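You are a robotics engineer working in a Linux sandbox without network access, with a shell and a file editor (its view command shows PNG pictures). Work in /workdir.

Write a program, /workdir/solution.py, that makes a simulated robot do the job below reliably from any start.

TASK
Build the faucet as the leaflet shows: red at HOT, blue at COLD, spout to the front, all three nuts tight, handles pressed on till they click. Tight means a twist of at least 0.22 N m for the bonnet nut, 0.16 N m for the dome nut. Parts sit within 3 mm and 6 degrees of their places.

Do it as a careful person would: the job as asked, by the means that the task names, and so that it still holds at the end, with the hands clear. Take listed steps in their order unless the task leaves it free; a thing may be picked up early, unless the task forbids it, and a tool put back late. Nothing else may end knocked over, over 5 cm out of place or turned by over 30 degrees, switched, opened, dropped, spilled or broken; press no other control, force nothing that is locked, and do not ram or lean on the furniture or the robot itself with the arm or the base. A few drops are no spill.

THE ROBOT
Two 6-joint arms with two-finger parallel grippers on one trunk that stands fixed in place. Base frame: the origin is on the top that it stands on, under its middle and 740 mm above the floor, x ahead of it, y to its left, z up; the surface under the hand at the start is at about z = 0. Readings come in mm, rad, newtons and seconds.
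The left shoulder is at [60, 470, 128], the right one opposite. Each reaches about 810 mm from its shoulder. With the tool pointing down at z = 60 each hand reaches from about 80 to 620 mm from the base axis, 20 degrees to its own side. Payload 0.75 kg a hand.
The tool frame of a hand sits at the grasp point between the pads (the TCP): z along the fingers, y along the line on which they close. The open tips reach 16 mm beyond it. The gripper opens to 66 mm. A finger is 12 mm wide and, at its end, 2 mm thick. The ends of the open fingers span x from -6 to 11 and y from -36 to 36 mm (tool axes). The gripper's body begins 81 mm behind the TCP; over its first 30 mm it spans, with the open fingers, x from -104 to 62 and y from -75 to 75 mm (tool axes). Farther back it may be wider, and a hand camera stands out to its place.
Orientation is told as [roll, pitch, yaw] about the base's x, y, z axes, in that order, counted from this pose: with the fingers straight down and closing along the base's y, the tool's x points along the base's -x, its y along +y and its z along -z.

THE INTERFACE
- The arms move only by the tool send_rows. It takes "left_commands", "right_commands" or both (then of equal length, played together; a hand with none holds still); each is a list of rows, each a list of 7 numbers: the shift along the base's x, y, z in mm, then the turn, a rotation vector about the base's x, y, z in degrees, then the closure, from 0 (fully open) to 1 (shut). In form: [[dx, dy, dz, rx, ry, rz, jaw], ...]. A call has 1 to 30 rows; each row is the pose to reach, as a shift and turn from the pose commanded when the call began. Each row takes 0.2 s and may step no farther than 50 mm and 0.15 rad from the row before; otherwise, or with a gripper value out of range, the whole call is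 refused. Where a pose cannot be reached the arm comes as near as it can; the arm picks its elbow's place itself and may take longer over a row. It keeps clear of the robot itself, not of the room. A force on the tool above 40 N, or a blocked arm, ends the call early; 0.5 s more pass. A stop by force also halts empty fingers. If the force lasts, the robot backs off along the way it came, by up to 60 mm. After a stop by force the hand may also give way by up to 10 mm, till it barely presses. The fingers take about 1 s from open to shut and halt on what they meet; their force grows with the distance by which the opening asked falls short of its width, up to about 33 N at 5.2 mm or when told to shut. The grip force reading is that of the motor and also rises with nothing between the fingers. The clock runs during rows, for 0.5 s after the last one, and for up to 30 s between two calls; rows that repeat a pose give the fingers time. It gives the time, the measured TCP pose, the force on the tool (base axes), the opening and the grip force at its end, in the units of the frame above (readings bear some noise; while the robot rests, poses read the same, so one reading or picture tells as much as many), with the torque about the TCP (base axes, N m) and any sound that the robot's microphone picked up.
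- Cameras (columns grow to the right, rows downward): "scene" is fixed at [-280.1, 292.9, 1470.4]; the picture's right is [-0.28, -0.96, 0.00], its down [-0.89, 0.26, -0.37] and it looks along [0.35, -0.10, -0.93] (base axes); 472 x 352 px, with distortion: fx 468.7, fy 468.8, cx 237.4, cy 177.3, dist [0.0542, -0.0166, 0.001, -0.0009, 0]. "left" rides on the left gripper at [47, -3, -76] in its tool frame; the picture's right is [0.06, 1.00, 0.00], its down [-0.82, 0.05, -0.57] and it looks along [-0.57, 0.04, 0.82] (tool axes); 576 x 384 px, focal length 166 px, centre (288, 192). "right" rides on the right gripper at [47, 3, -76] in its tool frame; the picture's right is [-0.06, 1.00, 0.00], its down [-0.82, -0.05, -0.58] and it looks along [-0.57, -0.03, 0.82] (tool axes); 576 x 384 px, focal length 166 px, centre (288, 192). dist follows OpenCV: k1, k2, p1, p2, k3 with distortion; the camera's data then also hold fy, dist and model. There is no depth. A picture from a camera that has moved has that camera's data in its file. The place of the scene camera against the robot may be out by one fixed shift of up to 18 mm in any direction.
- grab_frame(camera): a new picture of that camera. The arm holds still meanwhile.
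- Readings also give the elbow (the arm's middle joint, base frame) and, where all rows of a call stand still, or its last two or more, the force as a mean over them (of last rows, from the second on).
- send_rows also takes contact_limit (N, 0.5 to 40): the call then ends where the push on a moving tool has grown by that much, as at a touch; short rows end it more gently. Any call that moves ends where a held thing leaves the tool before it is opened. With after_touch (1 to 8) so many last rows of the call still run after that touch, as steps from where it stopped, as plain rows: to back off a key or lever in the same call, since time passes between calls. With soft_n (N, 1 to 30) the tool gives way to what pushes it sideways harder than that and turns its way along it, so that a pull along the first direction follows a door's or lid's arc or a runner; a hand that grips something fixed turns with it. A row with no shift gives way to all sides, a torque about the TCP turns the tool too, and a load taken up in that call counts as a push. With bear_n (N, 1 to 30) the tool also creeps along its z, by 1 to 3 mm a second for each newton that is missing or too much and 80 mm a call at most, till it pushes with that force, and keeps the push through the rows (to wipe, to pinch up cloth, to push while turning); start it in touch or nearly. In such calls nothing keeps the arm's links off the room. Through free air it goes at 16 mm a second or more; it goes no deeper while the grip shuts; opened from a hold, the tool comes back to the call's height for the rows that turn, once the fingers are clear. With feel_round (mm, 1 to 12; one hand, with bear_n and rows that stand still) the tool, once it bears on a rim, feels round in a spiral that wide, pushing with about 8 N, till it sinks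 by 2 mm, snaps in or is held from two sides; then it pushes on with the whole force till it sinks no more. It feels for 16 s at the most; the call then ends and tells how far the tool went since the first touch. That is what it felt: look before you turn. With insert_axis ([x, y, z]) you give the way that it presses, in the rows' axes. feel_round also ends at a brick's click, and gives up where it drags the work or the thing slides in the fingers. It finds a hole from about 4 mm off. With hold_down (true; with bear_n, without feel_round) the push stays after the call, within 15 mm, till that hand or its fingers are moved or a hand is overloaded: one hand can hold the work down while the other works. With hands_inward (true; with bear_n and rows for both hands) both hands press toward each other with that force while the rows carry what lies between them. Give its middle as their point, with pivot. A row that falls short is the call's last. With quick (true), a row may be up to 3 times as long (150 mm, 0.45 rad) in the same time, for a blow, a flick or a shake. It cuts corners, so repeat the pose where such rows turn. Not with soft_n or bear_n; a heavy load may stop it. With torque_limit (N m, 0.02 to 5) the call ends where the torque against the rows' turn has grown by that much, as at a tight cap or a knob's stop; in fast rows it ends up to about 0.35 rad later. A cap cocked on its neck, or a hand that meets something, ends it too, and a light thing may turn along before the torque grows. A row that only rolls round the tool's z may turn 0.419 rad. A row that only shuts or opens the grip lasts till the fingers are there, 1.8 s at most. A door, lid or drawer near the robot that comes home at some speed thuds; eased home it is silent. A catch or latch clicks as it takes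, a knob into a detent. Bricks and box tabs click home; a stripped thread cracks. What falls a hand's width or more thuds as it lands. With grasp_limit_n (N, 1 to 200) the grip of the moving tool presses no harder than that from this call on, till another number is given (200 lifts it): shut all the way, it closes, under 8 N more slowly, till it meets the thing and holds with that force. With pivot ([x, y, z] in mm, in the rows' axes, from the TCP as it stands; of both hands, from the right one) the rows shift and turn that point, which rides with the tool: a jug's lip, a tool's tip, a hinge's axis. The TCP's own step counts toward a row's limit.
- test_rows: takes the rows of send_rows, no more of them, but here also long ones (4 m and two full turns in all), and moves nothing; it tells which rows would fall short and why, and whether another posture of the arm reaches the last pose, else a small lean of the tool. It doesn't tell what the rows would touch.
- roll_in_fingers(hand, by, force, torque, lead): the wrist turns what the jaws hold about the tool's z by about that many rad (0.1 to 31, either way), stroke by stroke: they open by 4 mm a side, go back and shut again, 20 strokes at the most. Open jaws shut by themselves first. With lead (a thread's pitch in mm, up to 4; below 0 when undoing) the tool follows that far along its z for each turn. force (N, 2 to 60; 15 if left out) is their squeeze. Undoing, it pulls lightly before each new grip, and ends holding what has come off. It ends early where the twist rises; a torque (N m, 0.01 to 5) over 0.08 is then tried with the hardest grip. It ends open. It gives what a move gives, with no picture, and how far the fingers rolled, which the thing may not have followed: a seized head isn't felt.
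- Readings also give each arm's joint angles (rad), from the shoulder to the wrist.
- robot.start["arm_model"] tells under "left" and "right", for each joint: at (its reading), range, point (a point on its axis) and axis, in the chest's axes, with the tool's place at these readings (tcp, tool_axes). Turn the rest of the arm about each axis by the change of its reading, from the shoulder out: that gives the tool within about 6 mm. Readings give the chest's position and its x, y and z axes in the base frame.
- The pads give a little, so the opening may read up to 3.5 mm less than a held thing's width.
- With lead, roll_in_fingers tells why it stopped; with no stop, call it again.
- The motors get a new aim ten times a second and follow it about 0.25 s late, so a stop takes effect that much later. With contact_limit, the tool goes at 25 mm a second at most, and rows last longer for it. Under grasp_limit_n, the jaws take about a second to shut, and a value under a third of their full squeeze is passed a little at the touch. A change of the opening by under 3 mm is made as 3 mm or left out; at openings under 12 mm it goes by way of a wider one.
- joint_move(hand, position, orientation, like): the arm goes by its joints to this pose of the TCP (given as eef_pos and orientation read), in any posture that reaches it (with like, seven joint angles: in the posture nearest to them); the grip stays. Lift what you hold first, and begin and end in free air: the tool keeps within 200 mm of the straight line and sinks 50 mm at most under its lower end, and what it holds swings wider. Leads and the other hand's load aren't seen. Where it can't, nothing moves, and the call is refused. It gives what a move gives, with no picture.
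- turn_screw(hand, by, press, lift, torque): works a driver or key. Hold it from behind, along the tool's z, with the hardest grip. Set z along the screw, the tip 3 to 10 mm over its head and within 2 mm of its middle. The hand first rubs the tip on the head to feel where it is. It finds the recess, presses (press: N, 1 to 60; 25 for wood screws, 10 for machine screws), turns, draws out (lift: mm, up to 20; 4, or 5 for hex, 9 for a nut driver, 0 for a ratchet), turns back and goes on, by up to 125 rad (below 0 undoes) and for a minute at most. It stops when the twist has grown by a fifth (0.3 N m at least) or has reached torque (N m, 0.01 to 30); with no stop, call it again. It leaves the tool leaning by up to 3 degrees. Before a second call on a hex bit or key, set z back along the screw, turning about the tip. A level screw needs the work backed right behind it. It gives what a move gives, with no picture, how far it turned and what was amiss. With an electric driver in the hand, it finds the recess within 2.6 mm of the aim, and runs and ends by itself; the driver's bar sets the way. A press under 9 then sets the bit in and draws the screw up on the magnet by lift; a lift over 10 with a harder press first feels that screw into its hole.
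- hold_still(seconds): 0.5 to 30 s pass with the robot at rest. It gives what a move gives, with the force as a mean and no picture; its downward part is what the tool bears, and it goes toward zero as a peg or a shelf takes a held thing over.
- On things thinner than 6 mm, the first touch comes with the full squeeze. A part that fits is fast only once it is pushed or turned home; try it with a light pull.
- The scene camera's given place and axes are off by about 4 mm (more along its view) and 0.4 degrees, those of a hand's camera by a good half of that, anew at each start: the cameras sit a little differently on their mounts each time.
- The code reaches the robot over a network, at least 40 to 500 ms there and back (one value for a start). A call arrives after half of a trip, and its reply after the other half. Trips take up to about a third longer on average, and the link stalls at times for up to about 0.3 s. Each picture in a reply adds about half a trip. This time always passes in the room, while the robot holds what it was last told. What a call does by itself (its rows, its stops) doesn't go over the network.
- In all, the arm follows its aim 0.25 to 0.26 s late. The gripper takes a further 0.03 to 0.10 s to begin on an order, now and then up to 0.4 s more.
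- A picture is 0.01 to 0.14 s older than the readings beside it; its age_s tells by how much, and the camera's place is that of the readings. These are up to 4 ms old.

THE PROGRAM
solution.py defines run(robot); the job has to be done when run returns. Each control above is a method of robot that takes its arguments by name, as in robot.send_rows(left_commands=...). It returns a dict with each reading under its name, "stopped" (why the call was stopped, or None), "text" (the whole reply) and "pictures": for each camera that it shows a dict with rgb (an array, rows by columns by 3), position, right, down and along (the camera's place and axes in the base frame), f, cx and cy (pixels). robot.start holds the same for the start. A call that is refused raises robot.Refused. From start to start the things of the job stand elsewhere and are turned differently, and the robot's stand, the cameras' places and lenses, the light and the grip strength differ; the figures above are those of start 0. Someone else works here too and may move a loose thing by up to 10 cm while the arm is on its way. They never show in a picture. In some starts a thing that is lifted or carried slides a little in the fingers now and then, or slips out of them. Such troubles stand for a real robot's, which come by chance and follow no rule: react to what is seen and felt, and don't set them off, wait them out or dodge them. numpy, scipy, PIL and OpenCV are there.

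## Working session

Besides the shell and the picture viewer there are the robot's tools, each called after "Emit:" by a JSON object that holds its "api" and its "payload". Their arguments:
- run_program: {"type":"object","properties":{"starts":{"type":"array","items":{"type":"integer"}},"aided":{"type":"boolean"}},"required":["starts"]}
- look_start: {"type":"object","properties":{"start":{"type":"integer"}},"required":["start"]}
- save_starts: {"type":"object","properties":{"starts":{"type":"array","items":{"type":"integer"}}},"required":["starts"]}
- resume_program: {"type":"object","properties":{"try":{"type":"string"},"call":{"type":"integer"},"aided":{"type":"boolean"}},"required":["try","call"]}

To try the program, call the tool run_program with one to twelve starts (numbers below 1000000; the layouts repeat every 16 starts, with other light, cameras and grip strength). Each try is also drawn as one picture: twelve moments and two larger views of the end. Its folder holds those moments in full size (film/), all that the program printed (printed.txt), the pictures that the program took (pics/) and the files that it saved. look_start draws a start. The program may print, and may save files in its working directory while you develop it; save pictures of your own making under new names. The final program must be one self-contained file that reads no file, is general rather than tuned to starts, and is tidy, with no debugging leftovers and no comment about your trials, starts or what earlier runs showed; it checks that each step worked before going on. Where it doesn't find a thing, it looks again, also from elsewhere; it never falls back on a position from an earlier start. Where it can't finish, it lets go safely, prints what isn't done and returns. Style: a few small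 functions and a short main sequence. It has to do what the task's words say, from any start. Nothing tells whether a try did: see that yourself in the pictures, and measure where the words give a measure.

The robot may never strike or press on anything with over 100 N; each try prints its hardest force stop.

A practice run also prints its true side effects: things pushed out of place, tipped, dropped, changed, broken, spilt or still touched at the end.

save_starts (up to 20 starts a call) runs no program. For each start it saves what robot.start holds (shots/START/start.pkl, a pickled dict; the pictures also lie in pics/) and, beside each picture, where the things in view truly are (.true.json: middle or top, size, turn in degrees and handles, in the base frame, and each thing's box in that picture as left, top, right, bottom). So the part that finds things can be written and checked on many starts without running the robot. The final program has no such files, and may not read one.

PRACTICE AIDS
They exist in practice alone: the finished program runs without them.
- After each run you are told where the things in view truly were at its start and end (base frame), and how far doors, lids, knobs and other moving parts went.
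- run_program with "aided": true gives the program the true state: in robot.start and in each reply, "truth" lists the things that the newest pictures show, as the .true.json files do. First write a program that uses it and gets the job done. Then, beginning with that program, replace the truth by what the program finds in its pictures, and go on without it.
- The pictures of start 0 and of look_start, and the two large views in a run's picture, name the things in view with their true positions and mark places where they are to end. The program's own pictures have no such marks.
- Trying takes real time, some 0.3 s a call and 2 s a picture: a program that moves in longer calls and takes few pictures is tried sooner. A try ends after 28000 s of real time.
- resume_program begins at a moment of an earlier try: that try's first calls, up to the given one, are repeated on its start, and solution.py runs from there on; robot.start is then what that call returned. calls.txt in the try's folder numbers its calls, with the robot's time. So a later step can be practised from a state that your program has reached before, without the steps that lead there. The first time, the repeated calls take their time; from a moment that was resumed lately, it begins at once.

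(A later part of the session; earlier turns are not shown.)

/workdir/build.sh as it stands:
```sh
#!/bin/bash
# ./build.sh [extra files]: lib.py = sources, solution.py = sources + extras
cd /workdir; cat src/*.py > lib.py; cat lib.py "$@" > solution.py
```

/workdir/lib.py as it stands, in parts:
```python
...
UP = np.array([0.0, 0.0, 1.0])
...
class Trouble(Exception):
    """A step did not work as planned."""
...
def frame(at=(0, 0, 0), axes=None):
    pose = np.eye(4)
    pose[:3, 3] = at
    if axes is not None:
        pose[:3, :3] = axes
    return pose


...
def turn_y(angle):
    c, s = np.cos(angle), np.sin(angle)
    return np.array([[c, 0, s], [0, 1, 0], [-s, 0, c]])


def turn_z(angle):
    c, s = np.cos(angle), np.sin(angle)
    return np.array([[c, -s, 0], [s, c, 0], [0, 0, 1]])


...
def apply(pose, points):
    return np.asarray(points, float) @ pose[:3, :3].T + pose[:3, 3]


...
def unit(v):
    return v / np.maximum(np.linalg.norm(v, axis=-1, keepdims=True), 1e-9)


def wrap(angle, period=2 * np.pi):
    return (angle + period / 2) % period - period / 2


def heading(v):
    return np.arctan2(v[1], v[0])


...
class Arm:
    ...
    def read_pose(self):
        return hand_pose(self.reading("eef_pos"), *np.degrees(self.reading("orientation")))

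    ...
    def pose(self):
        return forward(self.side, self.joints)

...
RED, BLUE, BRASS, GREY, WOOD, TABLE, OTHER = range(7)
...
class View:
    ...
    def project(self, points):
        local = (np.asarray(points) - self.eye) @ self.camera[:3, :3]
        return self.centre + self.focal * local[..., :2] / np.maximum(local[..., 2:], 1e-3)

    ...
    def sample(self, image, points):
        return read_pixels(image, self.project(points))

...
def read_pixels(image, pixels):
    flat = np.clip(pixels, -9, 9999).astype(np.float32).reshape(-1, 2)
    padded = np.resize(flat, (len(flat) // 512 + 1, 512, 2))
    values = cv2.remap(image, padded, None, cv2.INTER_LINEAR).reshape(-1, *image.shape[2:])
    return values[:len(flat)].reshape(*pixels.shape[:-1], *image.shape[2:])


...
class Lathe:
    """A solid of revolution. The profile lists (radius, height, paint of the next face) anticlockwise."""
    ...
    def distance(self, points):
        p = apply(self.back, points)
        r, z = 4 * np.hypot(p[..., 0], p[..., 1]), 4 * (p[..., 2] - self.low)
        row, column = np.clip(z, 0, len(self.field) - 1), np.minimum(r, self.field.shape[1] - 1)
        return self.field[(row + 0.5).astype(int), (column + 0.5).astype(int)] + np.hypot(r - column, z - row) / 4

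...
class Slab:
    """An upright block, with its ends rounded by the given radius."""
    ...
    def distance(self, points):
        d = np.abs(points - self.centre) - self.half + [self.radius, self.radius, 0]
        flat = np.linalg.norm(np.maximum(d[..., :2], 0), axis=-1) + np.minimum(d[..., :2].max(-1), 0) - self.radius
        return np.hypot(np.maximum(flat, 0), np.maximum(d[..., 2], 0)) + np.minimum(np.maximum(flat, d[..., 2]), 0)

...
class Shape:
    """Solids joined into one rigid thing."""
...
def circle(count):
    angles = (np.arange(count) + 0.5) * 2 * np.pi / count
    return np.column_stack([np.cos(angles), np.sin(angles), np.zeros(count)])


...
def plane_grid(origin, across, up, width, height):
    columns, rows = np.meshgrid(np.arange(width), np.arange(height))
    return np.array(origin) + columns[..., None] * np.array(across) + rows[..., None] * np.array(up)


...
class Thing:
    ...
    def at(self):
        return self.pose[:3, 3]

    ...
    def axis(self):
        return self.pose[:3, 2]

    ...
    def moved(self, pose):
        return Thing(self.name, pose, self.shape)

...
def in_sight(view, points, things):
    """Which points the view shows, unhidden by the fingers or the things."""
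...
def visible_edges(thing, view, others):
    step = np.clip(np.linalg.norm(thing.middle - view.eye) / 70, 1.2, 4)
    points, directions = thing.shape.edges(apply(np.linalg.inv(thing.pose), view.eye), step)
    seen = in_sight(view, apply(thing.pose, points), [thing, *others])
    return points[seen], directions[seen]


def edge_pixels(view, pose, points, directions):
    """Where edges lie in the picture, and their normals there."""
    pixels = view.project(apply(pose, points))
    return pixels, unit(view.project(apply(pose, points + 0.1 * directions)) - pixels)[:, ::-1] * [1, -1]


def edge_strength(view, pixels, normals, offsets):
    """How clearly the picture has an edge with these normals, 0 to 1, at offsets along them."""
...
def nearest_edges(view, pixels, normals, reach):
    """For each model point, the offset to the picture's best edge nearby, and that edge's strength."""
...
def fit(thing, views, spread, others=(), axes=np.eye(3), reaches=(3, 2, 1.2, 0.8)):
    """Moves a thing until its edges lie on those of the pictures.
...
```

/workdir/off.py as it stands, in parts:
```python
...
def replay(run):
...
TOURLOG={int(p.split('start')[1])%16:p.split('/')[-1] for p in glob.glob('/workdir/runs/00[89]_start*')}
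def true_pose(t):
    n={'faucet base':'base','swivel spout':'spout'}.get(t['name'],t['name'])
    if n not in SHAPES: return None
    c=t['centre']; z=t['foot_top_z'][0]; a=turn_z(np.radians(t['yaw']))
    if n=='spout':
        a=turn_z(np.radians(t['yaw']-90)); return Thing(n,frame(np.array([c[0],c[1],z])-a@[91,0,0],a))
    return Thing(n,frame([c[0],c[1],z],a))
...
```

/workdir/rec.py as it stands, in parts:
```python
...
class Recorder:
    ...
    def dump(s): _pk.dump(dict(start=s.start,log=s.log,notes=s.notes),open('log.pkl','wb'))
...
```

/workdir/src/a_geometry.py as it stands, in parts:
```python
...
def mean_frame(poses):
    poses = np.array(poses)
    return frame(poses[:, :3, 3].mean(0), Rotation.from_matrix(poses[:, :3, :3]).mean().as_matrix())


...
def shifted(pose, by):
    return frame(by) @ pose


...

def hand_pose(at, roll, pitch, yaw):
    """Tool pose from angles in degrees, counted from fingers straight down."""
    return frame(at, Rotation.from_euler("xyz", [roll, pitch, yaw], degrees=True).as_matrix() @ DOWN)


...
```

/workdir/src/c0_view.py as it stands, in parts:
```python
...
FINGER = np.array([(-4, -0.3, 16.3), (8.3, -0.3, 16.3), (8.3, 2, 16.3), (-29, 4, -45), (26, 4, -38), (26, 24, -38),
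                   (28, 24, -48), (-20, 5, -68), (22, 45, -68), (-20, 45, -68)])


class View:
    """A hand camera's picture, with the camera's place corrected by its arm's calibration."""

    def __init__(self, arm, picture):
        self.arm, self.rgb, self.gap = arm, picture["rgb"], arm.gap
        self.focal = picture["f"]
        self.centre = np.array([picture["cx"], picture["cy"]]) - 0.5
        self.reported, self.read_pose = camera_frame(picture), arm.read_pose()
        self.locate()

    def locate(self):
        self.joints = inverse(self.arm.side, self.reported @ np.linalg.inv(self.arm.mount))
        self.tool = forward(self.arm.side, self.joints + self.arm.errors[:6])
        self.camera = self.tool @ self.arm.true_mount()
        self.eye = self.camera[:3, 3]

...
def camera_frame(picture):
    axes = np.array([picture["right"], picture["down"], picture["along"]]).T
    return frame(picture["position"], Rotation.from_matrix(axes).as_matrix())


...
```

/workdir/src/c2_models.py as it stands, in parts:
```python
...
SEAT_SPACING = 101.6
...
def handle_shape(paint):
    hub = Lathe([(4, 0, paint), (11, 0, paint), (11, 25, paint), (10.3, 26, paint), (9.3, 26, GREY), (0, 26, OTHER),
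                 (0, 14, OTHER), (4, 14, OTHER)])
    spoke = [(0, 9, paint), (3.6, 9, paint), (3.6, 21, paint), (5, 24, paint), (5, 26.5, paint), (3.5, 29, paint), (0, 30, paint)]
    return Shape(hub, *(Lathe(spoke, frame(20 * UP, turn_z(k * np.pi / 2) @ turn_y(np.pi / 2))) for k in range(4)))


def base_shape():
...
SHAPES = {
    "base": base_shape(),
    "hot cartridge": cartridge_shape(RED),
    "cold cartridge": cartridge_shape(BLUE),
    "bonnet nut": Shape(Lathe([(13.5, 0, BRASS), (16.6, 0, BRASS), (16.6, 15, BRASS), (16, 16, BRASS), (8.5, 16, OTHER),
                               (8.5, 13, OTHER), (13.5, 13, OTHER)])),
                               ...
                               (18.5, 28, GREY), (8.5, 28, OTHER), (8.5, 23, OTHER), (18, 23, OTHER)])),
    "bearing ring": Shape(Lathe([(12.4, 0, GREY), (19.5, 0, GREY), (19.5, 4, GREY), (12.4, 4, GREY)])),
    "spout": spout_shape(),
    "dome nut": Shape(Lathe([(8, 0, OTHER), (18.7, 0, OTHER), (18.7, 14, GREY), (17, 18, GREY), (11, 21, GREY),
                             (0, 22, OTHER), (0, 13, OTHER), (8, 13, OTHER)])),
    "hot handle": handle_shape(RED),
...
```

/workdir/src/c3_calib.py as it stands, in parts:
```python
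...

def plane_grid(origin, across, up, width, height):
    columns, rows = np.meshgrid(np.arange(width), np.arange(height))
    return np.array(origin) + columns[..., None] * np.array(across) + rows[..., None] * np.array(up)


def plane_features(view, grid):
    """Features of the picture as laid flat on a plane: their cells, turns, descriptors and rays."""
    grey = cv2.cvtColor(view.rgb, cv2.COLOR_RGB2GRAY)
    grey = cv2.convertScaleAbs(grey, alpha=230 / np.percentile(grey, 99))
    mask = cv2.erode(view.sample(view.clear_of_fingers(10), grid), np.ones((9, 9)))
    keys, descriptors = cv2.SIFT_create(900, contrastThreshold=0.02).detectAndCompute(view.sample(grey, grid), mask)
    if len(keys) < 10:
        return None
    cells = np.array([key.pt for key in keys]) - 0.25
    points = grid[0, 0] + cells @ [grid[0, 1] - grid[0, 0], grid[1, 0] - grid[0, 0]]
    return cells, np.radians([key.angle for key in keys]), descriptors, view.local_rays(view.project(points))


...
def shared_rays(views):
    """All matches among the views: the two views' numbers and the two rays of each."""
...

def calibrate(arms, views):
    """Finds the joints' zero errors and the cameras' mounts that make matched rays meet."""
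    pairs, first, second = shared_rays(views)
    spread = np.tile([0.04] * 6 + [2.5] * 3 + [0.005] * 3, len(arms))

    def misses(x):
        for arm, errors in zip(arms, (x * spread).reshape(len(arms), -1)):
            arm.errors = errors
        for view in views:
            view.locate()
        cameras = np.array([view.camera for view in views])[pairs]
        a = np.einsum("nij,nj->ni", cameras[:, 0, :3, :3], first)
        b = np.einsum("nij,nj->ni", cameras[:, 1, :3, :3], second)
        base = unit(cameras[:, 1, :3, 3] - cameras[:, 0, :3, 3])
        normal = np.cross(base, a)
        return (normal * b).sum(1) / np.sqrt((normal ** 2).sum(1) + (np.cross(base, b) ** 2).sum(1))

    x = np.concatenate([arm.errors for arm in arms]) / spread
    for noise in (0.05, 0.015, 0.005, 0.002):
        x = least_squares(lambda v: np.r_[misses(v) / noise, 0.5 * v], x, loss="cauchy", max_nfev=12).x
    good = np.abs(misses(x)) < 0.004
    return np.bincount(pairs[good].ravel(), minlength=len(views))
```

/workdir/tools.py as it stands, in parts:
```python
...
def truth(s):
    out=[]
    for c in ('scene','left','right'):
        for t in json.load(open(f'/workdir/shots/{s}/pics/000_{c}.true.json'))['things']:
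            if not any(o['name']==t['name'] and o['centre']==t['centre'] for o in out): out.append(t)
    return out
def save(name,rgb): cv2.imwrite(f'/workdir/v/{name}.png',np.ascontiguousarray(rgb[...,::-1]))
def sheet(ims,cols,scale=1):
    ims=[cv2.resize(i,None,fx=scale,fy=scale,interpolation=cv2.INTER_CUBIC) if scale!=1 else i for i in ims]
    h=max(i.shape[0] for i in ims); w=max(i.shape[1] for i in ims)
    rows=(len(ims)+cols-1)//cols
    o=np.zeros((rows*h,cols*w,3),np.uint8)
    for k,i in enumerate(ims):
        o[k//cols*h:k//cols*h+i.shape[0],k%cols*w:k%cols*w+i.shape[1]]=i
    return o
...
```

View /workdir/v/a.png

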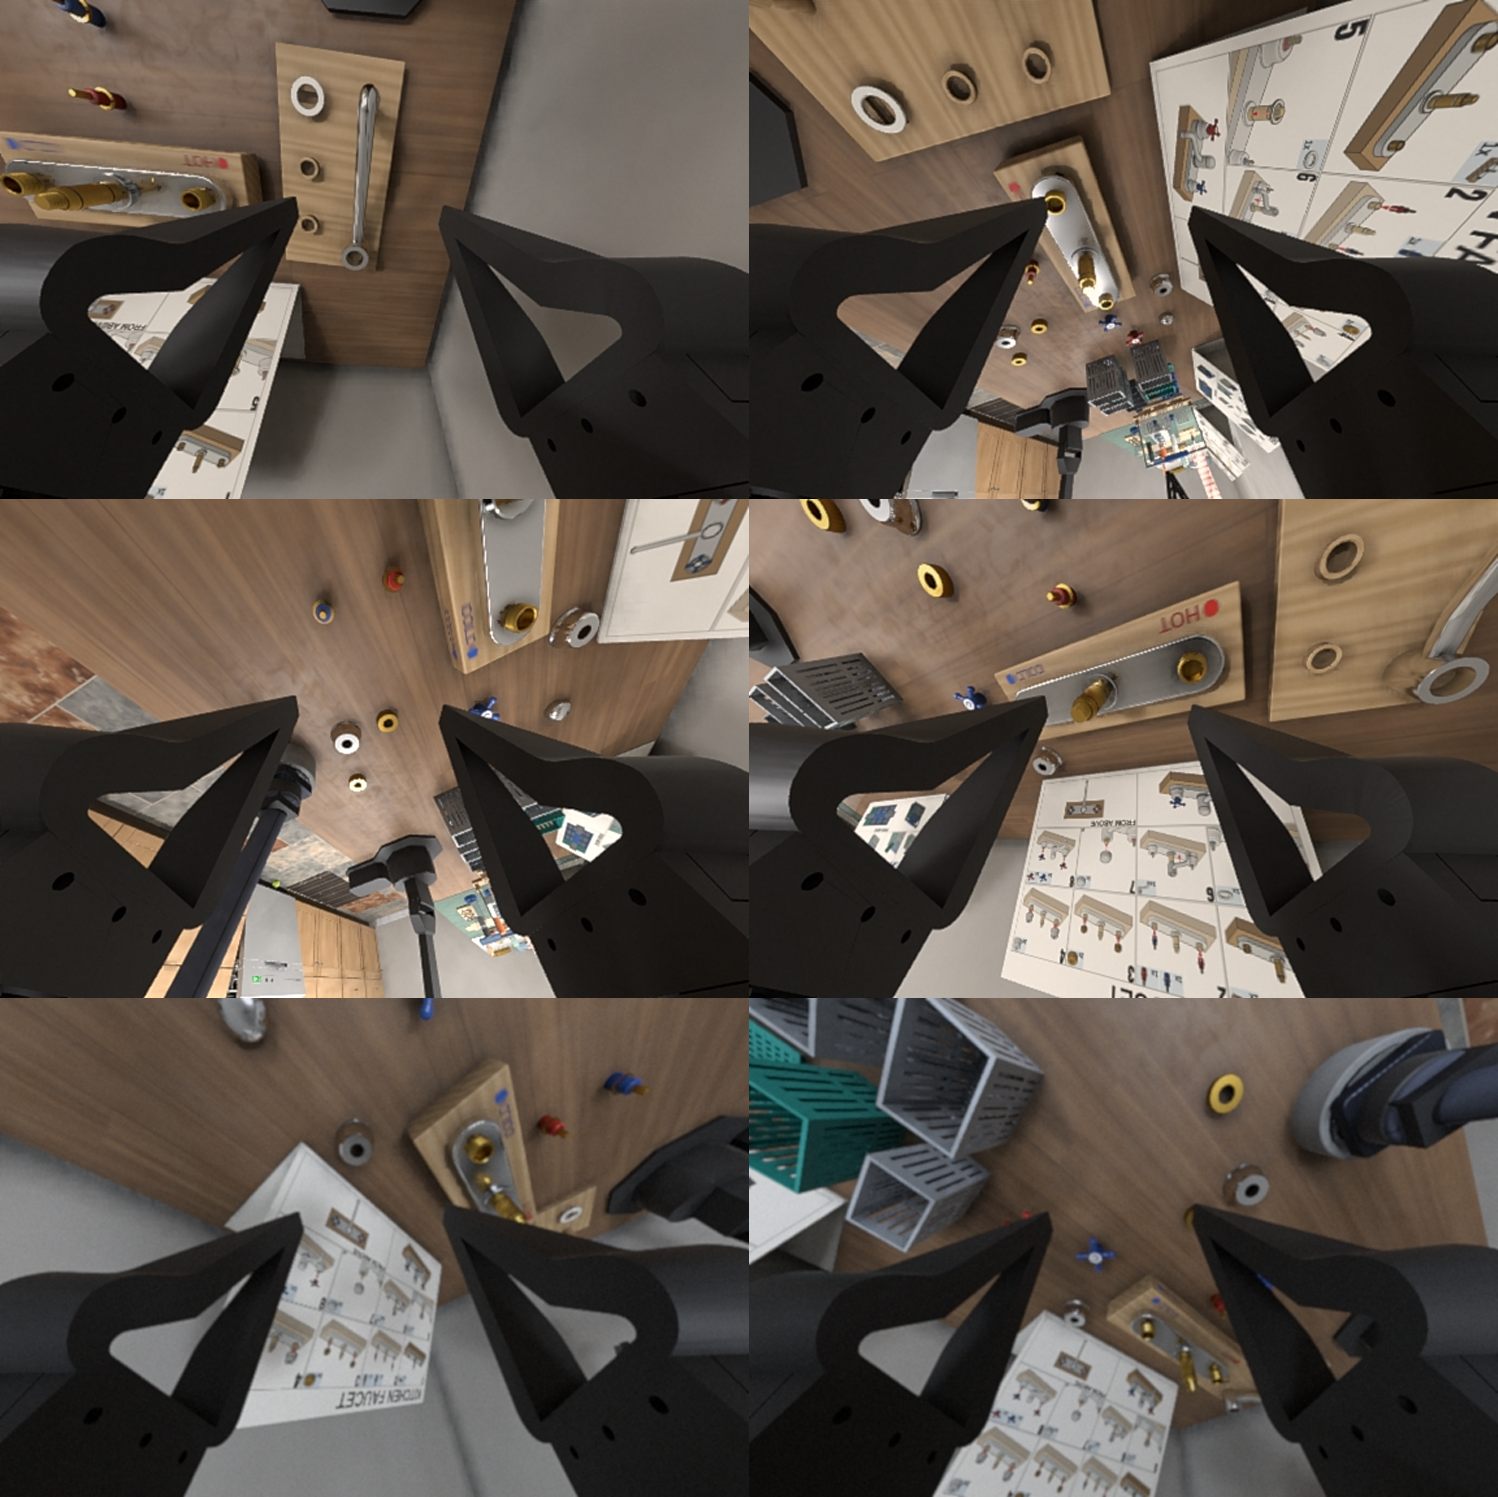

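```bash
cd /workdir && python - <<'E'
import re
p='src/c2_models.py'; s=open(p).read()
s=s.replace('''    "dome nut": Shape(Lathe([(8, 0, OTHER), (18.7, 0, OTHER), (18.7, 14, GREY), (17, 18, GREY), (11, 21, GREY),
                             (0, 22, OTHER), (0, 13, OTHER), (8, 13, OTHER)])),''','''    "dome nut": Shape(Lathe([(8, 0, GREY), (19, 0, OTHER), (19, 13, OTHER), (18, 16, GREY), (13, 19.7, GREY),
                             (0, 22, OTHER), (0, 13, OTHER), (8, 13, OTHER)])),''')
s=s.replace('''    "base": base_shape(),
''','''    "base": base_shape(),
    "board": Shape(Slab((0, 0, 6), (280, 150, 12), WOOD)),
    "leaflet": Shape(Slab((141, 0, -1), (282, 420, 2), GREY)),
''')
s=s.replace("hub = Lathe([(4, 0, paint), (11, 0, paint), (11, 25, paint)","hub = Lathe([(4, 0, paint), (10, 0, paint), (11, 8, paint), (11, 25, paint)")
open(p,'w').write(s)
E
cat > src/c5_find.py <<'E'
# ---------------------------------------------------------- finding things

CELL = 2.0
GRID = plane_grid([-40, -360, 0], [0, CELL, 0], [CELL, 0, 0], 560, 380)


def paint_map(views, height):
    """The paints that the views show on a level plane; the nearest view counts most."""
    points, total, weights = GRID + height * UP, 0, 1e-6
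    for view in views:
        pixels = view.project(points)
        weight = read_pixels(view.free, pixels) * (4e4 / ((points - view.eye) ** 2).sum(-1)) ** 1.5
        total, weights = total + read_pixels(view.paints, pixels) * weight[..., None], weights + weight
    return (total / weights[..., None]).astype(np.float32)


def disc(radius):
    size = 2 * int(radius / CELL) + 1
    return cv2.getStructuringElement(cv2.MORPH_ELLIPSE, (size, size))


def patches(layer, radius):
    """Middles of the round patches in a map, the clearest first."""
    inner, outer = (cv2.filter2D(layer, -1, disc(r) / disc(r).sum()) for r in (radius, 1.42 * radius + 3))
    contrast = inner - outer
    peaks = (contrast == cv2.dilate(contrast, disc(12))) & (contrast > 0.04)
    return GRID[peaks][np.argsort(-contrast[peaks])]


def likeness(shape, poses, views, count=200):
    """For each pose, how much more of the shape's skin shows its own paint than does not."""
    painted = np.flatnonzero(shape.paints != OTHER)
    chosen = painted[np.linspace(0, len(painted) - 1, count).astype(int)]
    turned = np.swapaxes(poses[:, :3, :3], 1, 2)
    points, normals = shape.points[chosen] @ turned + poses[:, None, :3, 3], shape.normals[chosen] @ turned
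    total = 0
    for view in views:
        pixels, rays = view.project(points), view.eye - points
        area = np.maximum((rays * normals).sum(-1), 0) / (rays ** 2).sum(-1) ** 1.5 * read_pixels(view.free, pixels)
        total += (area * (read_pixels(view.paints, pixels)[:, np.arange(count), shape.paints[chosen]] - 0.4)).sum(1)
    return total


def likeliest(name, poses, views):
    poses = np.array(poses)
    chunks = np.array_split(poses, len(poses) // 500 + 1)
    return Thing(name, poses[np.argmax(np.concatenate([likeness(SHAPES[name], chunk, views) for chunk in chunks]))])


def rate(thing, views, others=()):
    """How clearly the views show the thing's edges and paints, from 0 to 1."""
    edges, paints = np.array([0, 1e-4]), np.array([0, 1e-4])
    painted = np.flatnonzero(thing.shape.paints != OTHER)
    painted = painted[::len(painted) // 300 + 1]
    skin, normals = apply(thing.pose, thing.shape.points[painted]), thing.shape.normals[painted] @ thing.pose[:3, :3].T
    for view in views:
        nearness = 1 / np.sum((view.eye - thing.middle) ** 2)
        points, directions = visible_edges(thing, view, others)
        if len(points) > 5:
            strength = edge_strength(view, *edge_pixels(view, thing.pose, points, directions), np.array([-0.7, 0, 0.7]))
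            edges += nearness * np.array([strength.max(1).sum(), len(points)])
        area = np.maximum((unit(view.eye - skin) * normals).sum(1), 0) * in_sight(view, skin + 0.3 * normals, [thing, *others])
        shown = view.sample(view.paints, skin)[np.arange(len(skin)), thing.shape.paints[painted]]
        paints += nearness * np.array([area @ shown, area.sum()])
    return edges[0] / edges[1], paints[0] / paints[1]


def best_views(views, point, others=(), count=5):
    """The nearest views that have a point in sight."""
    seeing = [view for view in views if in_sight(view, np.array([point], float), others)[0]]
    return sorted(seeing, key=lambda view: np.linalg.norm(view.eye - point))[:count]


def spread_out(pose, reach, step, yaws):
    """The pose shifted over a square and turned by each of the yaws, in degrees."""
    shifts = np.arange(-reach, reach + 0.1, step)
    return [frame(pose[:3, 3] + [x, y, 0], turn_z(np.radians(yaw)) @ pose[:3, :3])
            for x in shifts for y in shifts for yaw in yaws]


def find_large(name, poses, views):
    thing = likeliest(name, poses, views)
    thing = likeliest(name, spread_out(thing.pose, 12, 4, (-4, -2, 0, 2, 4)), views)
    return fit(thing, views, [8, 8, 1, 0, 0, 0.06], reaches=(4, 3, 2, 1.2))


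def find_base(views):
    seats = patches(paint_map(views, 72)[..., BRASS], 14)[:25]
    poses = [frame((a + b) / 2, turn_z(heading(b - a))) for a, b in itertools.combinations(seats, 2)
             if abs(np.linalg.norm(b - a) - 2 * SEAT_SPACING) < 16]
    if not poses:
        raise Trouble("the base is not in sight")
    base = find_large("base", poses, views)
    dots = apply(base.pose, [(x, y, 40) for y in (-42, 42) for x in (-124.7, 124.7)])
    shown = sum(view.sample(view.paints, dots) * in_sight(view, dots + UP, [base])[:, None] for view in views)
    if shown[0, RED] + shown[1, BLUE] < shown[3, RED] + shown[2, BLUE]:
        base = base.moved(base.pose @ frame(axes=turn_z(np.pi)))
    return base


def find_board(views):
    places = patches(paint_map(views, 12)[..., WOOD], 80)[:3]
    return find_large("board", [p for at in places for p in spread_out(frame(at), 60, 20, range(0, 180, 10))], views)


def find_leaflet(views):
    return find_large("leaflet", spread_out(frame((520, 170, 0), turn_y(np.radians(-70))), 120, 20, (-6, 0, 6)), views)


E
./build.sh; cat > /tmp/b.py <<'E'
from off import *
import time
ims=[]
for s in range(16):
    D,arms,views=replay(TOURLOG[s]); t0=time.time()
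    b=find_base(views); t1=time.time(); bo=find_board(views); t2=time.time(); le=find_leaflet(views); t3=time.time()
    tb=[true_pose(t) for t in truth(s) if t['name']=='faucet base'][0]
    ring=[t for t in truth(s) if t['name']=='bearing ring'][0]['centre']
    print(s,'base err',b.at-tb.at,'%.1f'%np.degrees(wrap(heading(b.pose[:3,0])-heading(tb.pose[:3,0]))),np.round(np.array(rate(b,views))*100),'board',bo.at,'%.0f'%np.degrees(heading(bo.pose[:3,0])),np.round(np.array(rate(bo,views))*100),'ring',apply(np.linalg.inv(bo.pose),ring)[:2],'leaf',le.at,'%.1f'%np.degrees(heading(le.pose[:3,0])),np.round(np.array(rate(le,views))*100),'%.1f %.1f %.1f'%(t1-t0,t2-t1,t3-t2))
    if s in(2,13):
        for v in (views[8],views[11]):
            im=v.rgb.copy()
            for th in (b,bo,le):
                p,d=visible_edges(th,v,[])
                for x,y in v.project(apply(th.pose,p)): cv2.circle(im,(int(x+.5),int(y+.5)),0,(0,255,0),-1)
            ims.append(im)
save('a',sheet(ims,2,1.2))
E
./py /tmp/b.py
```

```text
0 base err [-0.3  0.9  1.6] -0.6 [77. 75.] board [328.5 504.1  -1.5] 167 [87. 96.] ring [92.9 35.7] leaf [518.5 238.3   0.1] -0.2 [68. 90.] 0.9 1.3 0.4
1 base err [ 2.5 -3.3  1.6] 0.1 [75. 78.] board [357.4 465.4   0.7] 164 [84. 87.] ring [94.9 33.4] leaf [520.7 123.5   4. ] -0.5 [66. 88.] 1.0 1.4 0.4
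2 base err [ 0.4 -0.4  4.5] 0.6 [72. 75.] board [346.  431.    6.8] -5 [77. 66.] ring [-90.2 -36.2] leaf [526.3 211.8   5.6] 1.1 [69. 91.] 0.9 1.4 0.4
3 base err [-1.1 -0.9  0.1] 0.4 [75. 75.] board [307.  436.9  -0.2] 3 [85. 85.] ring [-88.8 -34.4] leaf [526.1 160.9   2. ] 0.1 [70. 85.] 1.1 1.3 0.4
4 base err [-1.9  1.3  3.4] -0.2 [75. 76.] board [350.3 429.5   2.3] 15 [83. 86.] ring [-89.3 -36. ] leaf [526.  162.4   5.6] 0.1 [69. 87.] 1.1 1.4 0.4
5 base err [-0.4  2.  -0.6] 0.6 [75. 76.] board [341.9 455.9  -1.2] 10 [84. 82.] ring [-88.3 -36.6] leaf [522.  183.4   0.5] 0.8 [68. 90.] 1.0 1.4 0.4
6 base err [2.7 6.2 1.3] -0.1 [74. 76.] board [350.  469.7  -0.2] 171 [81. 82.] ring [89.7 41.2] leaf [524.3 182.3   2.6] 1.3 [67. 89.] 1.0 1.3 0.4
7 base err [-0.9  4.7  2.8] 1.1 [75. 76.] board [309.2 403.    3. ] 0 [83. 81.] ring [-83.2 -36.9] leaf [525.5 120.2   4.1] 1.3 [67. 88.] 1.1 1.3 0.4
8 base err [ 1.2 -0.5  1.5] 0.2 [74. 74.] board [333.  464.6   1.3] 174 [83. 87.] ring [90.9 35. ] leaf [523.1 177.2   3.8] -0.2 [70. 76.] 1.0 1.2 0.4
9 base err [-6.9  1.1 -0.1] -0.4 [78. 79.] board [330.3 425.   -1.7] 1 [84. 88.] ring [-84.2 -37.2] leaf [496.4 220.8   0.5] -1.3 [67. 82.] 1.0 1.3 0.4
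10 base err [ 2.3 -0.5  0.5] 0.5 [76. 76.] board [355.9 463.3  -0.5] 4 [85. 88.] ring [-92.4 -34.1] leaf [529.5 161.    1.6] 0.0 [69. 85.] 0.9 1.3 0.4
11 base err [ 6.9 -5.5  2.7] -1.1 [77. 82.] board [347.2 467.4   2. ] 171 [84. 87.] ring [100.3  33.7] leaf [514.1 152.5   4.7] -0.6 [66. 87.] 1.0 1.2 0.4
12 base err [-0.4 -1.3  4.1] -0.3 [75. 75.] board [328.3 431.    2.6] 173 [83. 82.] ring [90.8 34.4] leaf [527.6 160.4   5.5] -0.1 [69. 89.] 1.0 1.2 0.4
13 base err [ 1.1 -7.5  1.4] -0.6 [76. 78.] board [342.8 429.8   1. ] -4 [83. 86.] ring [-95.  -30.1] leaf [527.4 151.7   2.7] -1.0 [69. 88.] 1.0 1.3 0.4
14 base err [-1.2 -1.1 -0.6] -0.1 [77. 80.] board [320.6 444.6  -0.6] 4 [84. 88.] ring [-87.  -33.9] leaf [500.9 213.3   1.3] -0.6 [67. 86.] 1.0 1.3 0.4
15 base err [-0.4 -0.6  1.8] -0.7 [76. 79.] board [345.5 424.    1.2] -0 [84. 96.] ring [-91.4 -34.2] leaf [520.8 141.9   4.7] 0.2 [67. 90.] 1.0 1.3 0.4
```

View /workdir/v/a.png

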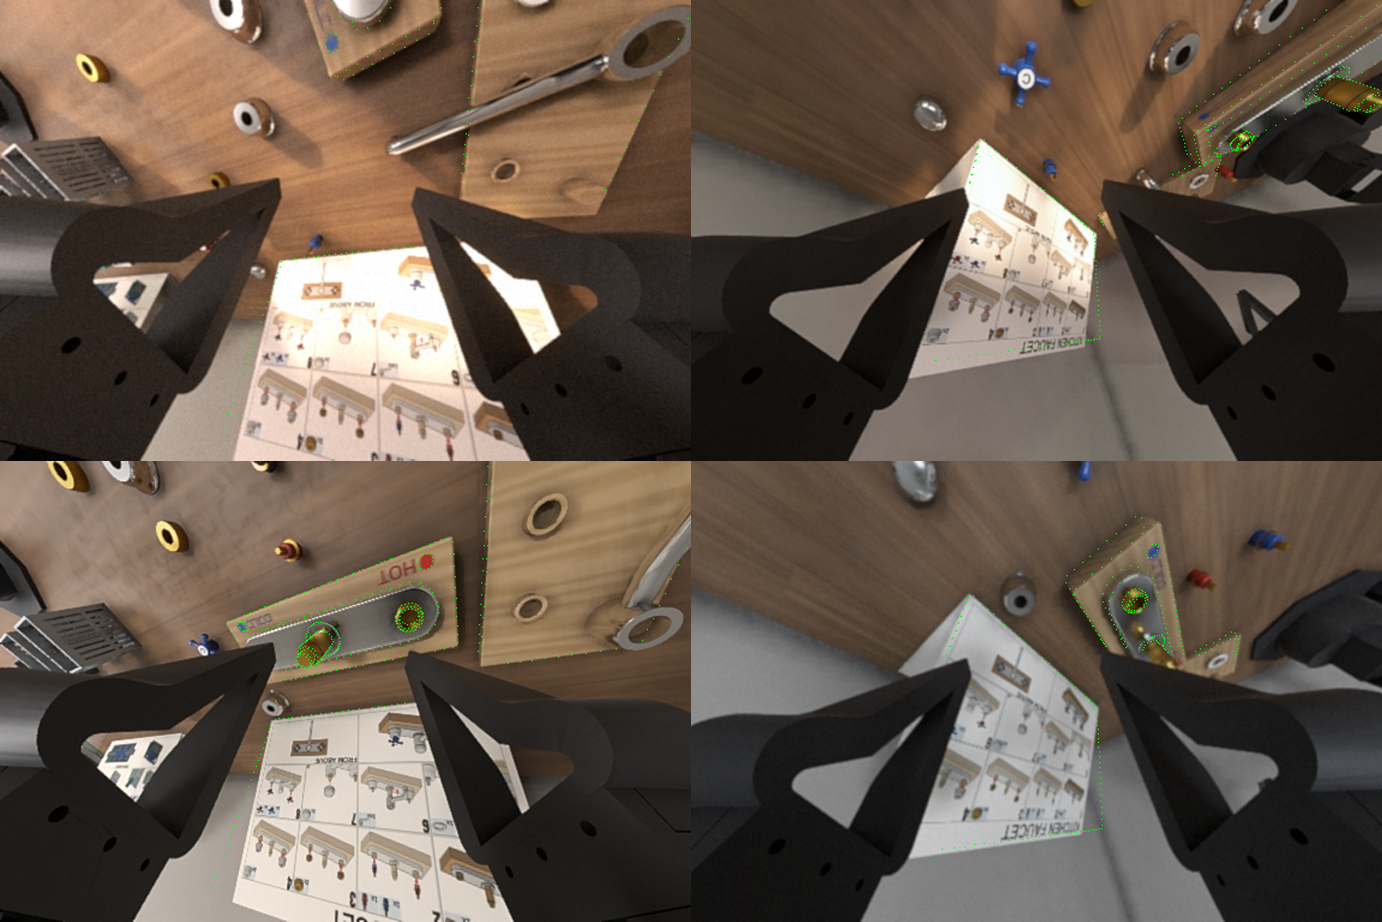

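```bash
cd /workdir && sed -i 's/Slab((141, 0, -1), (282, 420, 2), GREY)/Slab((148.5, 0, -1), (297, 420, 2), GREY)/' src/c2_models.py && ./build.sh && cat > /tmp/b.py <<'E'
from off import *
for s in (0,3,5,9,10,14):
    D,arms,views=replay(TOURLOG[s]); o=[]
    for a in (60,63,66):
        le=find_large("leaflet", spread_out(frame((520, 170, 0), turn_y(np.radians(-a))), 120, 20, (-6, 0, 6)), views)
        le=fit(le,views,[3,3,3,0.0,0.05,0.02],reaches=(3,2,1.2,1))
        o.append((np.round(le.at).tolist(),round(float(np.degrees(np.arcsin(le.pose[2,0]))),1),round(float(rate(le,views)[0]),2)))
    print(s,o)
E
./py /tmp/b.py
```

```text
0 [([518.0, 238.0, 2.0], 59.6, 0.84), ([518.0, 238.0, 2.0], 62.5, 0.86), ([518.0, 239.0, 1.0], 62.7, 0.86)]
3 [([526.0, 151.0, 2.0], 60.8, 0.66), ([526.0, 161.0, 3.0], 63.5, 0.83), ([526.0, 161.0, 3.0], 63.6, 0.83)]
5 [([522.0, 183.0, 0.0], 60.5, 0.84), ([522.0, 183.0, 2.0], 63.0, 0.84), ([522.0, 183.0, 1.0], 63.2, 0.83)]
9 [([496.0, 221.0, 2.0], 59.0, 0.83), ([496.0, 221.0, 3.0], 61.7, 0.86), ([496.0, 213.0, 2.0], 62.1, 0.74)]
10 [([529.0, 160.0, 2.0], 60.4, 0.84), ([529.0, 161.0, 3.0], 62.7, 0.85), ([529.0, 161.0, 3.0], 62.9, 0.84)]
14 [([501.0, 213.0, 2.0], 60.2, 0.85), ([501.0, 213.0, 2.0], 62.3, 0.84), ([501.0, 213.0, 2.0], 62.5, 0.84)]
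```

```bash
cd /workdir && sed -i 's/turn_y(np.radians(-70))), 120, 20, (-6, 0, 6))/turn_y(np.radians(-62.5))), 120, 15, (-5, 0, 5))/; s/spread_out(thing.pose, 12, 4, (-4, -2, 0, 2, 4)), views)/spread_out(thing.pose, 12, 4, (-4, -2, 0, 2, 4)), views, 600)/; s/def likeliest(name, poses, views):/def likeliest(name, poses, views, count=200):/; s/likeness(SHAPES\[name\], chunk, views)/likeness(SHAPES[name], chunk, views, count)/' src/c5_find.py && cat >> src/c5_find.py <<'E'
@dataclass
class Look:
    """How a part shows from above in one of the ways it can rest."""
    paint: int
    spot: tuple
    radius: float
    yaws: int = 1
    lean: tuple = (0, 0, 0)


def cartridge_looks(paint):
    return [Look(paint, (0, 0, 26), 10), Look(paint, (0, 0, 16), 12, 24, (0, 104, 0)), Look(paint, (0, 0, 16), 12, 24, (0, 78, 0))]


def handle_looks(paint):
    return [Look(paint, (0, 0, 21), 26, 36), Look(paint, (0, 0, 16), 26, 36, (0, 180, 0))]


LOOKS = {
    "spout": [Look(GREY, (0, 0, 43), 19, 120), Look(GREY, (0, 0, 43), 19, 120, (0, 17, 0)),
              Look(GREY, (0, 0, 21), 20, 120, (90, 2.5, 0)), Look(GREY, (0, 0, 21), 20, 120, (-90, 2.5, 0))],
    "hot handle": handle_looks(RED),
    "cold handle": handle_looks(BLUE),
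    "hot cartridge": cartridge_looks(RED),
    "cold cartridge": cartridge_looks(BLUE),
    "bonnet nut": [Look(BRASS, (0, 0, 14), 17), Look(BRASS, (0, 0, 2), 17, 1, (0, 180, 0))],
    "bearing ring": [Look(GREY, (0, 0, 4), 20)],
    "bell cover": [Look(GREY, (0, 0, 28), 19)],
    "dome nut": [Look(GREY, (0, 0, 18), 17), Look(GREY, (0, 0, 0), 19, 1, (0, 180, 0))],
}


def candidates(name, views, others, floors, admit):
    """The ways in which a part may be lying about, each fitted to the views and rated."""
    shape, found, maps = SHAPES[name], [], {}
    for look, floor in itertools.product(LOOKS[name], floors):
        axes = Rotation.from_euler("xyz", look.lean, degrees=True).as_matrix()
        height = floor - (shape.points @ axes[2]).min() + axes[2] @ look.spot
        level = 5 * round(height / 5)
        if level not in maps:
            maps[level] = paint_map(views, level)
        spots = [at + height * UP for at in patches(maps[level][..., look.paint], look.radius)]
        for spot in [at for at in spots if admit(at, floor)][:5]:
            seeing = best_views(views, spot, others)
            if seeing:
                poses = [frame(spot, turn_z(2 * np.pi * k / look.yaws) @ axes) @ frame(-np.array(look.spot)) for k in range(look.yaws)]
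                thing = likeliest(name, poses, seeing)
                tilt = 0.1 if look.lean[1] % 180 else 0
                thing = fit(thing, seeing, [4, 4, 1, tilt, tilt, 0.1 * (look.yaws > 1)], others)
                thing.score = rate(thing, seeing, others)
                found.append(thing)
    return sorted(found, key=lambda thing: -np.prod(thing.score))


E
./build.sh; cat > /tmp/b.py <<'E'
from off import *
import time,sys
tn={'spout':'swivel spout'}
for s in map(int,sys.argv[1:]):
    D,arms,views=replay(TOURLOG[s]); t0=time.time()
    b=find_base(views); bo=find_board(views); le=find_leaflet(views); known=[b,bo,le]
    def admit(at,floor):
        on=bo.distance(np.array([[at[0],at[1],6]]))[0]
        return (on<15 if floor else on>-15) and all(t.distance(at[None])[0]>3 for t in known if t is not bo) and b.distance(np.array([[*at[:2],20]]))[0]>0 and le.distance(at[None])[0]>10
    out=[]
    for name in LOOKS:
        C=candidates(name,views,known,(0,12,20) if name=='bearing ring' else (0,12),admit); TT=[t for t in truth(s) if t['name']==tn.get(name,name)]
        got=[]
        for c in C:
            if all(np.linalg.norm(c.middle-g.middle)>(20 if name!='spout' else 60) for g in got): got.append(c)
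        n=len(TT); f=lambda c:'%d/%d'%(100*c.score[0],100*c.score[1])
        o=name[:9]
        for c in got[:n]:
            t=min(TT,key=lambda t:np.linalg.norm(c.middle-t['centre'])); e=np.linalg.norm(c.middle-t['centre']); tl=np.degrees(np.arccos(np.clip(c.axis[2],-1,1)))
            o+=' '+f(c)+(' ERR%.0f'%e if e>10 else '')+(' TILT%.0f/%.0f'%(tl,t['tilt']) if abs(tl-t['tilt'])>6 else '')
        if len(got)>n: o+=' ('+f(got[n])+')'
        known+=got[:n]; out.append(o)
    print(s,' | '.join(out),'%.0fs'%(time.time()-t0),flush=True)
E
(./py /tmp/b.py 0 1 2 3 4 5 6 7 > /tmp/o1 2>&1 & ./py /tmp/b.py 8 9 10 11 12 13 14 15 > /tmp/o2 2>&1; wait); cat /tmp/o1 /tmp/o2
```

```text
0 spout 34/82 ERR1028 TILT18/90 (29/74) | hot handl 77/81 (37/19) | cold hand 79/89 (31/17) | hot cartr 73/57 (52/35) | cold cart 68/49 (25/34) | bonnet nu 85/87 81/80 (19/45) | bearing r 88/88 (67/60) | bell cove 78/95 79/93 (46/87) | dome nut 75/90 (53/88) 26s
1 spout 68/69 (38/80) | hot handl 78/80 (27/18) | cold hand 79/88 (32/13) | hot cartr 69/56 (46/33) | cold cart 65/38 (32/37) | bonnet nu 79/81 83/67 (35/31) | bearing r 87/86 (63/71) | bell cove 78/96 76/91 (72/71) | dome nut 78/92 (72/75) 26s
2 spout 67/79 (48/55) | hot handl 71/75 (27/12) | cold hand 64/81 (28/27) | hot cartr 63/49 (31/3) | cold cart 55/37 (36/36) | bonnet nu 82/79 71/74 (18/37) | bearing r 84/89 (61/69) | bell cove 75/96 75/82 ERR293 (64/89) | dome nut 71/94 (75/82) 27s
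3 spout 65/63 (31/86) | hot handl 76/79 (29/27) | cold hand 77/87 (37/12) | hot cartr 68/53 (44/29) | cold cart 60/40 (30/18) | bonnet nu 79/83 78/78 (35/34) | bearing r 87/80 (62/63) | bell cove 78/94 77/78 (50/73) | dome nut 75/90 (68/56) 24s
4 spout 66/69 (44/89) | hot handl 78/82 (35/20) | cold hand 79/89 (42/34) | hot cartr 72/58 (31/21) | cold cart 46/35 ERR22 TILT0/104 (31/11) | bonnet nu 79/85 79/83 (32/32) | bearing r 89/83 (42/90) | bell cove 73/94 78/85 (73/68) | dome nut 75/93 (48/94) 27s
5 spout 64/74 (30/84) | hot handl 75/74 (35/26) | cold hand 78/88 (37/19) | hot cartr 73/53 (46/40) | cold cart 67/44 (29/27) | bonnet nu 80/84 78/79 (33/39) | bearing r 87/89 (66/68) | bell cove 80/95 77/93 (62/63) | dome nut 75/92 (70/67) 25s
6 spout 65/68 (41/69) | hot handl 75/78 (34/38) | cold hand 81/87 (29/23) | hot cartr 71/48 (26/14) | cold cart 63/46 (35/27) | bonnet nu 80/80 83/67 (40/44) | bearing r 87/89 (67/61) | bell cove 74/93 74/93 (73/74) | dome nut 78/91 (78/54) 26s
7 spout 63/65 (33/82) | hot handl 78/79 (27/18) | cold hand 79/82 (35/19) | hot cartr 66/45 ERR12 (44/28) | cold cart 72/38 (36/14) | bonnet nu 79/80 81/71 (23/0) | bearing r 86/81 (66/65) | bell cove 78/94 75/91 (74/72) | dome nut 75/89 ERR11 (74/68) 30s
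8 spout 62/52 (27/81) | hot handl 81/83 (32/26) | cold hand 80/88 (34/12) | hot cartr 63/51 (31/28) | cold cart 55/31 (34/25) | bonnet nu 82/85 84/82 (32/32) | bearing r 86/73 (66/65) | bell cove 74/92 77/85 (77/63) | dome nut 74/86 (73/52) 27s
9 spout 49/55 ERR166 (29/81) | hot handl 77/82 (28/21) | cold hand 79/87 (35/32) | hot cartr 70/54 (37/23) | cold cart 63/67 (49/40) | bonnet nu 83/87 84/83 (33/34) | bearing r 89/74 (61/67) | bell cove 77/95 80/76 (71/61) | dome nut 77/88 (65/61) 29s
10 spout 68/60 (38/69) | hot handl 76/82 (35/19) | cold hand 78/86 (30/28) | hot cartr 70/53 (36/41) | cold cart 63/56 (26/31) | bonnet nu 79/82 81/67 (30/31) | bearing r 87/86 (68/72) | bell cove 77/96 74/95 (71/69) | dome nut 72/91 (69/63) 26s
11 spout 66/66 ERR11 (37/82) | hot handl 78/81 (36/22) | cold hand 79/89 (37/19) | hot cartr 64/46 (44/24) | cold cart 65/50 (35/15) | bonnet nu 80/84 82/82 (38/58) | bearing r 87/83 ERR10 (61/68) | bell cove 78/91 77/90 (74/69) | dome nut 76/93 (71/63) 25s
12 spout 66/69 (38/91) | hot handl 78/80 (38/11) | cold hand 80/88 (38/20) | hot cartr 68/52 (35/24) | cold cart 67/43 (37/27) | bonnet nu 86/78 81/82 (41/37) | bearing r 86/87 (63/62) | bell cove 77/94 75/95 (73/76) | dome nut 75/92 (71/71) 25s
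13 spout 67/70 (36/80) | hot handl 75/77 (29/20) | cold hand 76/86 (33/12) | hot cartr 68/54 (34/22) | cold cart 66/42 (27/20) | bonnet nu 77/78 78/65 (31/28) | bearing r 87/86 (64/57) | bell cove 74/96 74/95 (69/71) | dome nut 75/92 (71/66) 25s
14 spout 67/69 (39/84) | hot handl 78/79 (30/23) | cold hand 78/88 (34/37) | hot cartr 66/50 (31/32) | cold cart 49/67 (49/32) | bonnet nu 81/85 84/68 (37/38) | bearing r 86/82 (57/75) | bell cove 78/95 77/91 (71/69) | dome nut 73/89 (79/50) 28s
15 spout 68/69 (38/84) | hot handl 78/80 (30/16) | cold hand 80/87 (35/18) | hot cartr 66/46 (41/30) | cold cart 63/49 (32/21) | bonnet nu 84/87 85/71 (38/35) | bearing r 87/91 (66/66) | bell cove 77/95 76/93 (70/75) | dome nut 80/93 (69/72) 26s
```

```bash
cd /workdir && git init -q 2>/dev/null; printf 'runs\nshots\n*.pkl\nv\npics\nstart0\n__pycache__\n' > .gitignore; git add -A >/dev/null 2>&1; git -c user.name=me -c user.email=me@x commit -qm wip; git mv src/c3_calib.py src/c6_calib.py && python - <<'E'
p='/workdir/src/c6_calib.py'; s=open(p).read()
i=s.index('def plane_grid'); j=s.index('def plane_features')
grid=s[i:j]; s=s[:i]+s[j:]
s=s[:s.index('def calibrate')]+'''def edge_marks(view, pose, points, directions, reach):
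    """Model points, where the picture has them, and the edges' normals scaled by their clearness."""
    pixels, normals = edge_pixels(view, pose, points, directions)
    miss, weight = nearest_edges(view, pixels, normals, reach)
    return points, pixels + miss[:, None] * normals, normals * weight[:, None]


def model_marks(views, things, reach):
    """Edge marks of the things and of the fingers, with the numbers of their views and bodies."""
    sides = [(a * [1, s, 1], (b - a) * [1, s, 1]) for a, b in zip(FINGER_OUTLINE, FINGER_OUTLINE[1:]) for s in (-1, 1)]
    fingers = np.array([(start + t * side, unit(side)) for start, side in sides for t in (0.2, 0.4, 0.6, 0.8)])
    marks = []
    for i, view in enumerate(views):
        marks.append((np.tile([i, len(things) + i], (len(fingers), 1)), *edge_marks(view, view.tool, *fingers.swapaxes(0, 1), reach)))
        for k, thing in enumerate(things):
            points, directions = visible_edges(thing, view, [other for other in things if other is not thing])
            if len(points) > 20 and np.linalg.norm(thing.middle - view.eye) < 500:
                chosen = slice(None, None, len(points) // int(thing.shape.size / 2 + 10) + 1)
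                marks.append((np.tile([i, k], (len(points[chosen]), 1)),
                              *edge_marks(view, thing.pose, points[chosen], directions[chosen], reach)))
    return [np.concatenate(column) for column in zip(*marks)]


def calibrate(arms, views, matches, things=(), stages=((0.05, 4), (0.015, 3), (0.005, 2), (0.002, 1))):
    """Finds the joints' zero errors and the cameras' mounts that make matched rays meet and models fit.

    The things stay at their heights; they are returned as shifted and turned."""
    pairs, first, second = matches
    spread = np.r_[np.tile([0.04] * 6 + [2.5] * 3 + [0.003] * 3, 2), np.tile([20, 20, 0.1], len(things))]
    focals, centres = np.array([[view.focal] for view in views]), np.array([view.centre for view in views])

    def apply_guess(x):
        values = x * spread
        for arm, errors in zip(arms, values[:24].reshape(2, -1)):
            arm.errors = errors
        for view in views:
            view.locate()
        return [thing.moved(frame(thing.at + [dx, dy, 0], turn_z(yaw) @ thing.pose[:3, :3]))
                for thing, (dx, dy, yaw) in zip(things, values[24:].reshape(-1, 3))]

    def misses(x, noise, reach, numbers, points, pixels, normals):
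        bodies = np.array([thing.pose for thing in apply_guess(x)] + [view.tool for view in views])
        cameras = np.array([view.camera for view in views])
        a, b = (np.einsum("nij,nj->ni", cameras[k, :3, :3], rays) for k, rays in zip(pairs.T, (first, second)))
        base = unit(cameras[pairs[:, 1], :3, 3] - cameras[pairs[:, 0], :3, 3])
        normal = np.cross(base, a)
        apart = (normal * b).sum(1) / np.sqrt((normal ** 2).sum(1) + (np.cross(base, b) ** 2).sum(1))
        local = (np.linalg.inv(cameras)[:, None] @ bodies)[numbers[:, 0], numbers[:, 1]]
        local = np.einsum("nij,nj->ni", local[:, :3, :3], points) + local[:, :3, 3]
        seen = centres[numbers[:, 0]] + focals[numbers[:, 0]] * local[:, :2] / local[:, 2:]
        return np.r_[apart / noise, ((seen - pixels) * normals).sum(1) / (0.5 * reach), 0.5 * x]

    x = np.r_[arms[0].errors, arms[1].errors, np.zeros(3 * len(things))] / spread
    for noise, reach in stages:
        marks = model_marks(views, apply_guess(x), reach)
        x = least_squares(misses, x, loss="cauchy", max_nfev=8, args=(noise, reach, *marks)).x
    return apply_guess(x)


'''
open(p,'w').write(s)
p='/workdir/src/a_geometry.py'; s=open(p).read()
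s=s.replace("def hand_pose(",grid+"def hand_pose(")
open(p,'w').write(s)
p='/workdir/src/c0_view.py'; s=open(p).read()
s=s.replace('''

class View:''','''# The outline that an open finger shows to its hand's camera, in the tool frame.
FINGER_OUTLINE = np.array([(19.72, 55.4, -38), (8.55, 33.33, 15.38), (-1.13, 32.95, 14.5), (-19.04, 37.52, -40)])


class View:''',1).replace("(-20, 45, -68)])\n\n#","(-20, 45, -68)])\n#")
s=s.replace('''        self.reported, self.read_pose = camera_frame(picture), arm.read_pose()
''','''        self.reported, self.read_pose = camera_frame(picture), arm.read_pose()
''')
open(p,'w').write(s)
E
./build.sh; cat > /tmp/cal.py <<'E'
from off import *
import time,sys
for s in map(int,sys.argv[1:]):
    D,arms,views=replay(TOURLOG[s]); t0=time.time(); A=[arms['left'],arms['right']]
    for a in A:
        a.errors=np.zeros(12); a.mount=mean_frame([np.linalg.inv(v.read_pose)@v.reported for v in views if v.arm is a])
    for v in views: v.locate()
    M=shared_rays(views); calibrate(A,views,M); t1=time.time()
    T=[t for t in map(true_pose,[t for t in truth(s) if t['tilt']==0]) if t and t.name not in('spout','dome nut')]
    def report():
        b=[t for t in T if t.name=='base'][0]; fb=fit(b,views,[8,8,5,0,0,0.05],reaches=(4,3,2,1.2)); E=[]
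        for t in T:
            f=fit(t.moved(shifted(t.pose,fb.at-b.at)),best_views(views,t.middle+[0,0,t.shape.size]),[5,5,5,0,0,0.05],reaches=(4,3,2,1.2)); E.append(f.at-t.at)
        E=np.array(E); return 'mean %s sd %s maxz %.1f'%(E.mean(0),E.std(0),np.abs(E[:,2]).max())
    r1=report()
    big=[find_base(views),find_board(views)]; big=[t.moved(shifted(t.pose,[0,0,-t.at[2]])) for t in big]; t2=time.time()
    big=calibrate(A,views,M,big,((0.003,4),(0.002,2),(0.002,1))); t3=time.time()
    print(s,r1,'->',report(),'%.0f %.0f'%(t1-t0,t3-t2),flush=True)
    pickle.dump([(a.errors,a.mount) for a in A],open(f'/tmp/cal{s}.pkl','wb'))
E
(./py /tmp/cal.py 0 1 2 3 4 5 6 7 > /tmp/o1 2>&1 & ./py /tmp/cal.py 8 9 10 11 12 13 14 15 > /tmp/o2 2>&1; wait); cat /tmp/o1 /tmp/o2
```

```text
Traceback (most recent call last):
  File "/tmp/cal.py", line 8, in <module>
    M=shared_rays(views); calibrate(A,views,M); t1=time.time()
                          ~~~~~~~~~^^^^^^^^^^^
TypeError: calibrate() takes 2 positional arguments but 3 were given
Traceback (most recent call last):
  File "/tmp/cal.py", line 8, in <module>
    M=shared_rays(views); calibrate(A,views,M); t1=time.time()
                          ~~~~~~~~~^^^^^^^^^^^
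TypeError: calibrate() takes 2 positional arguments but 3 were givenbash: git: command not found
bash: git: command not found
```

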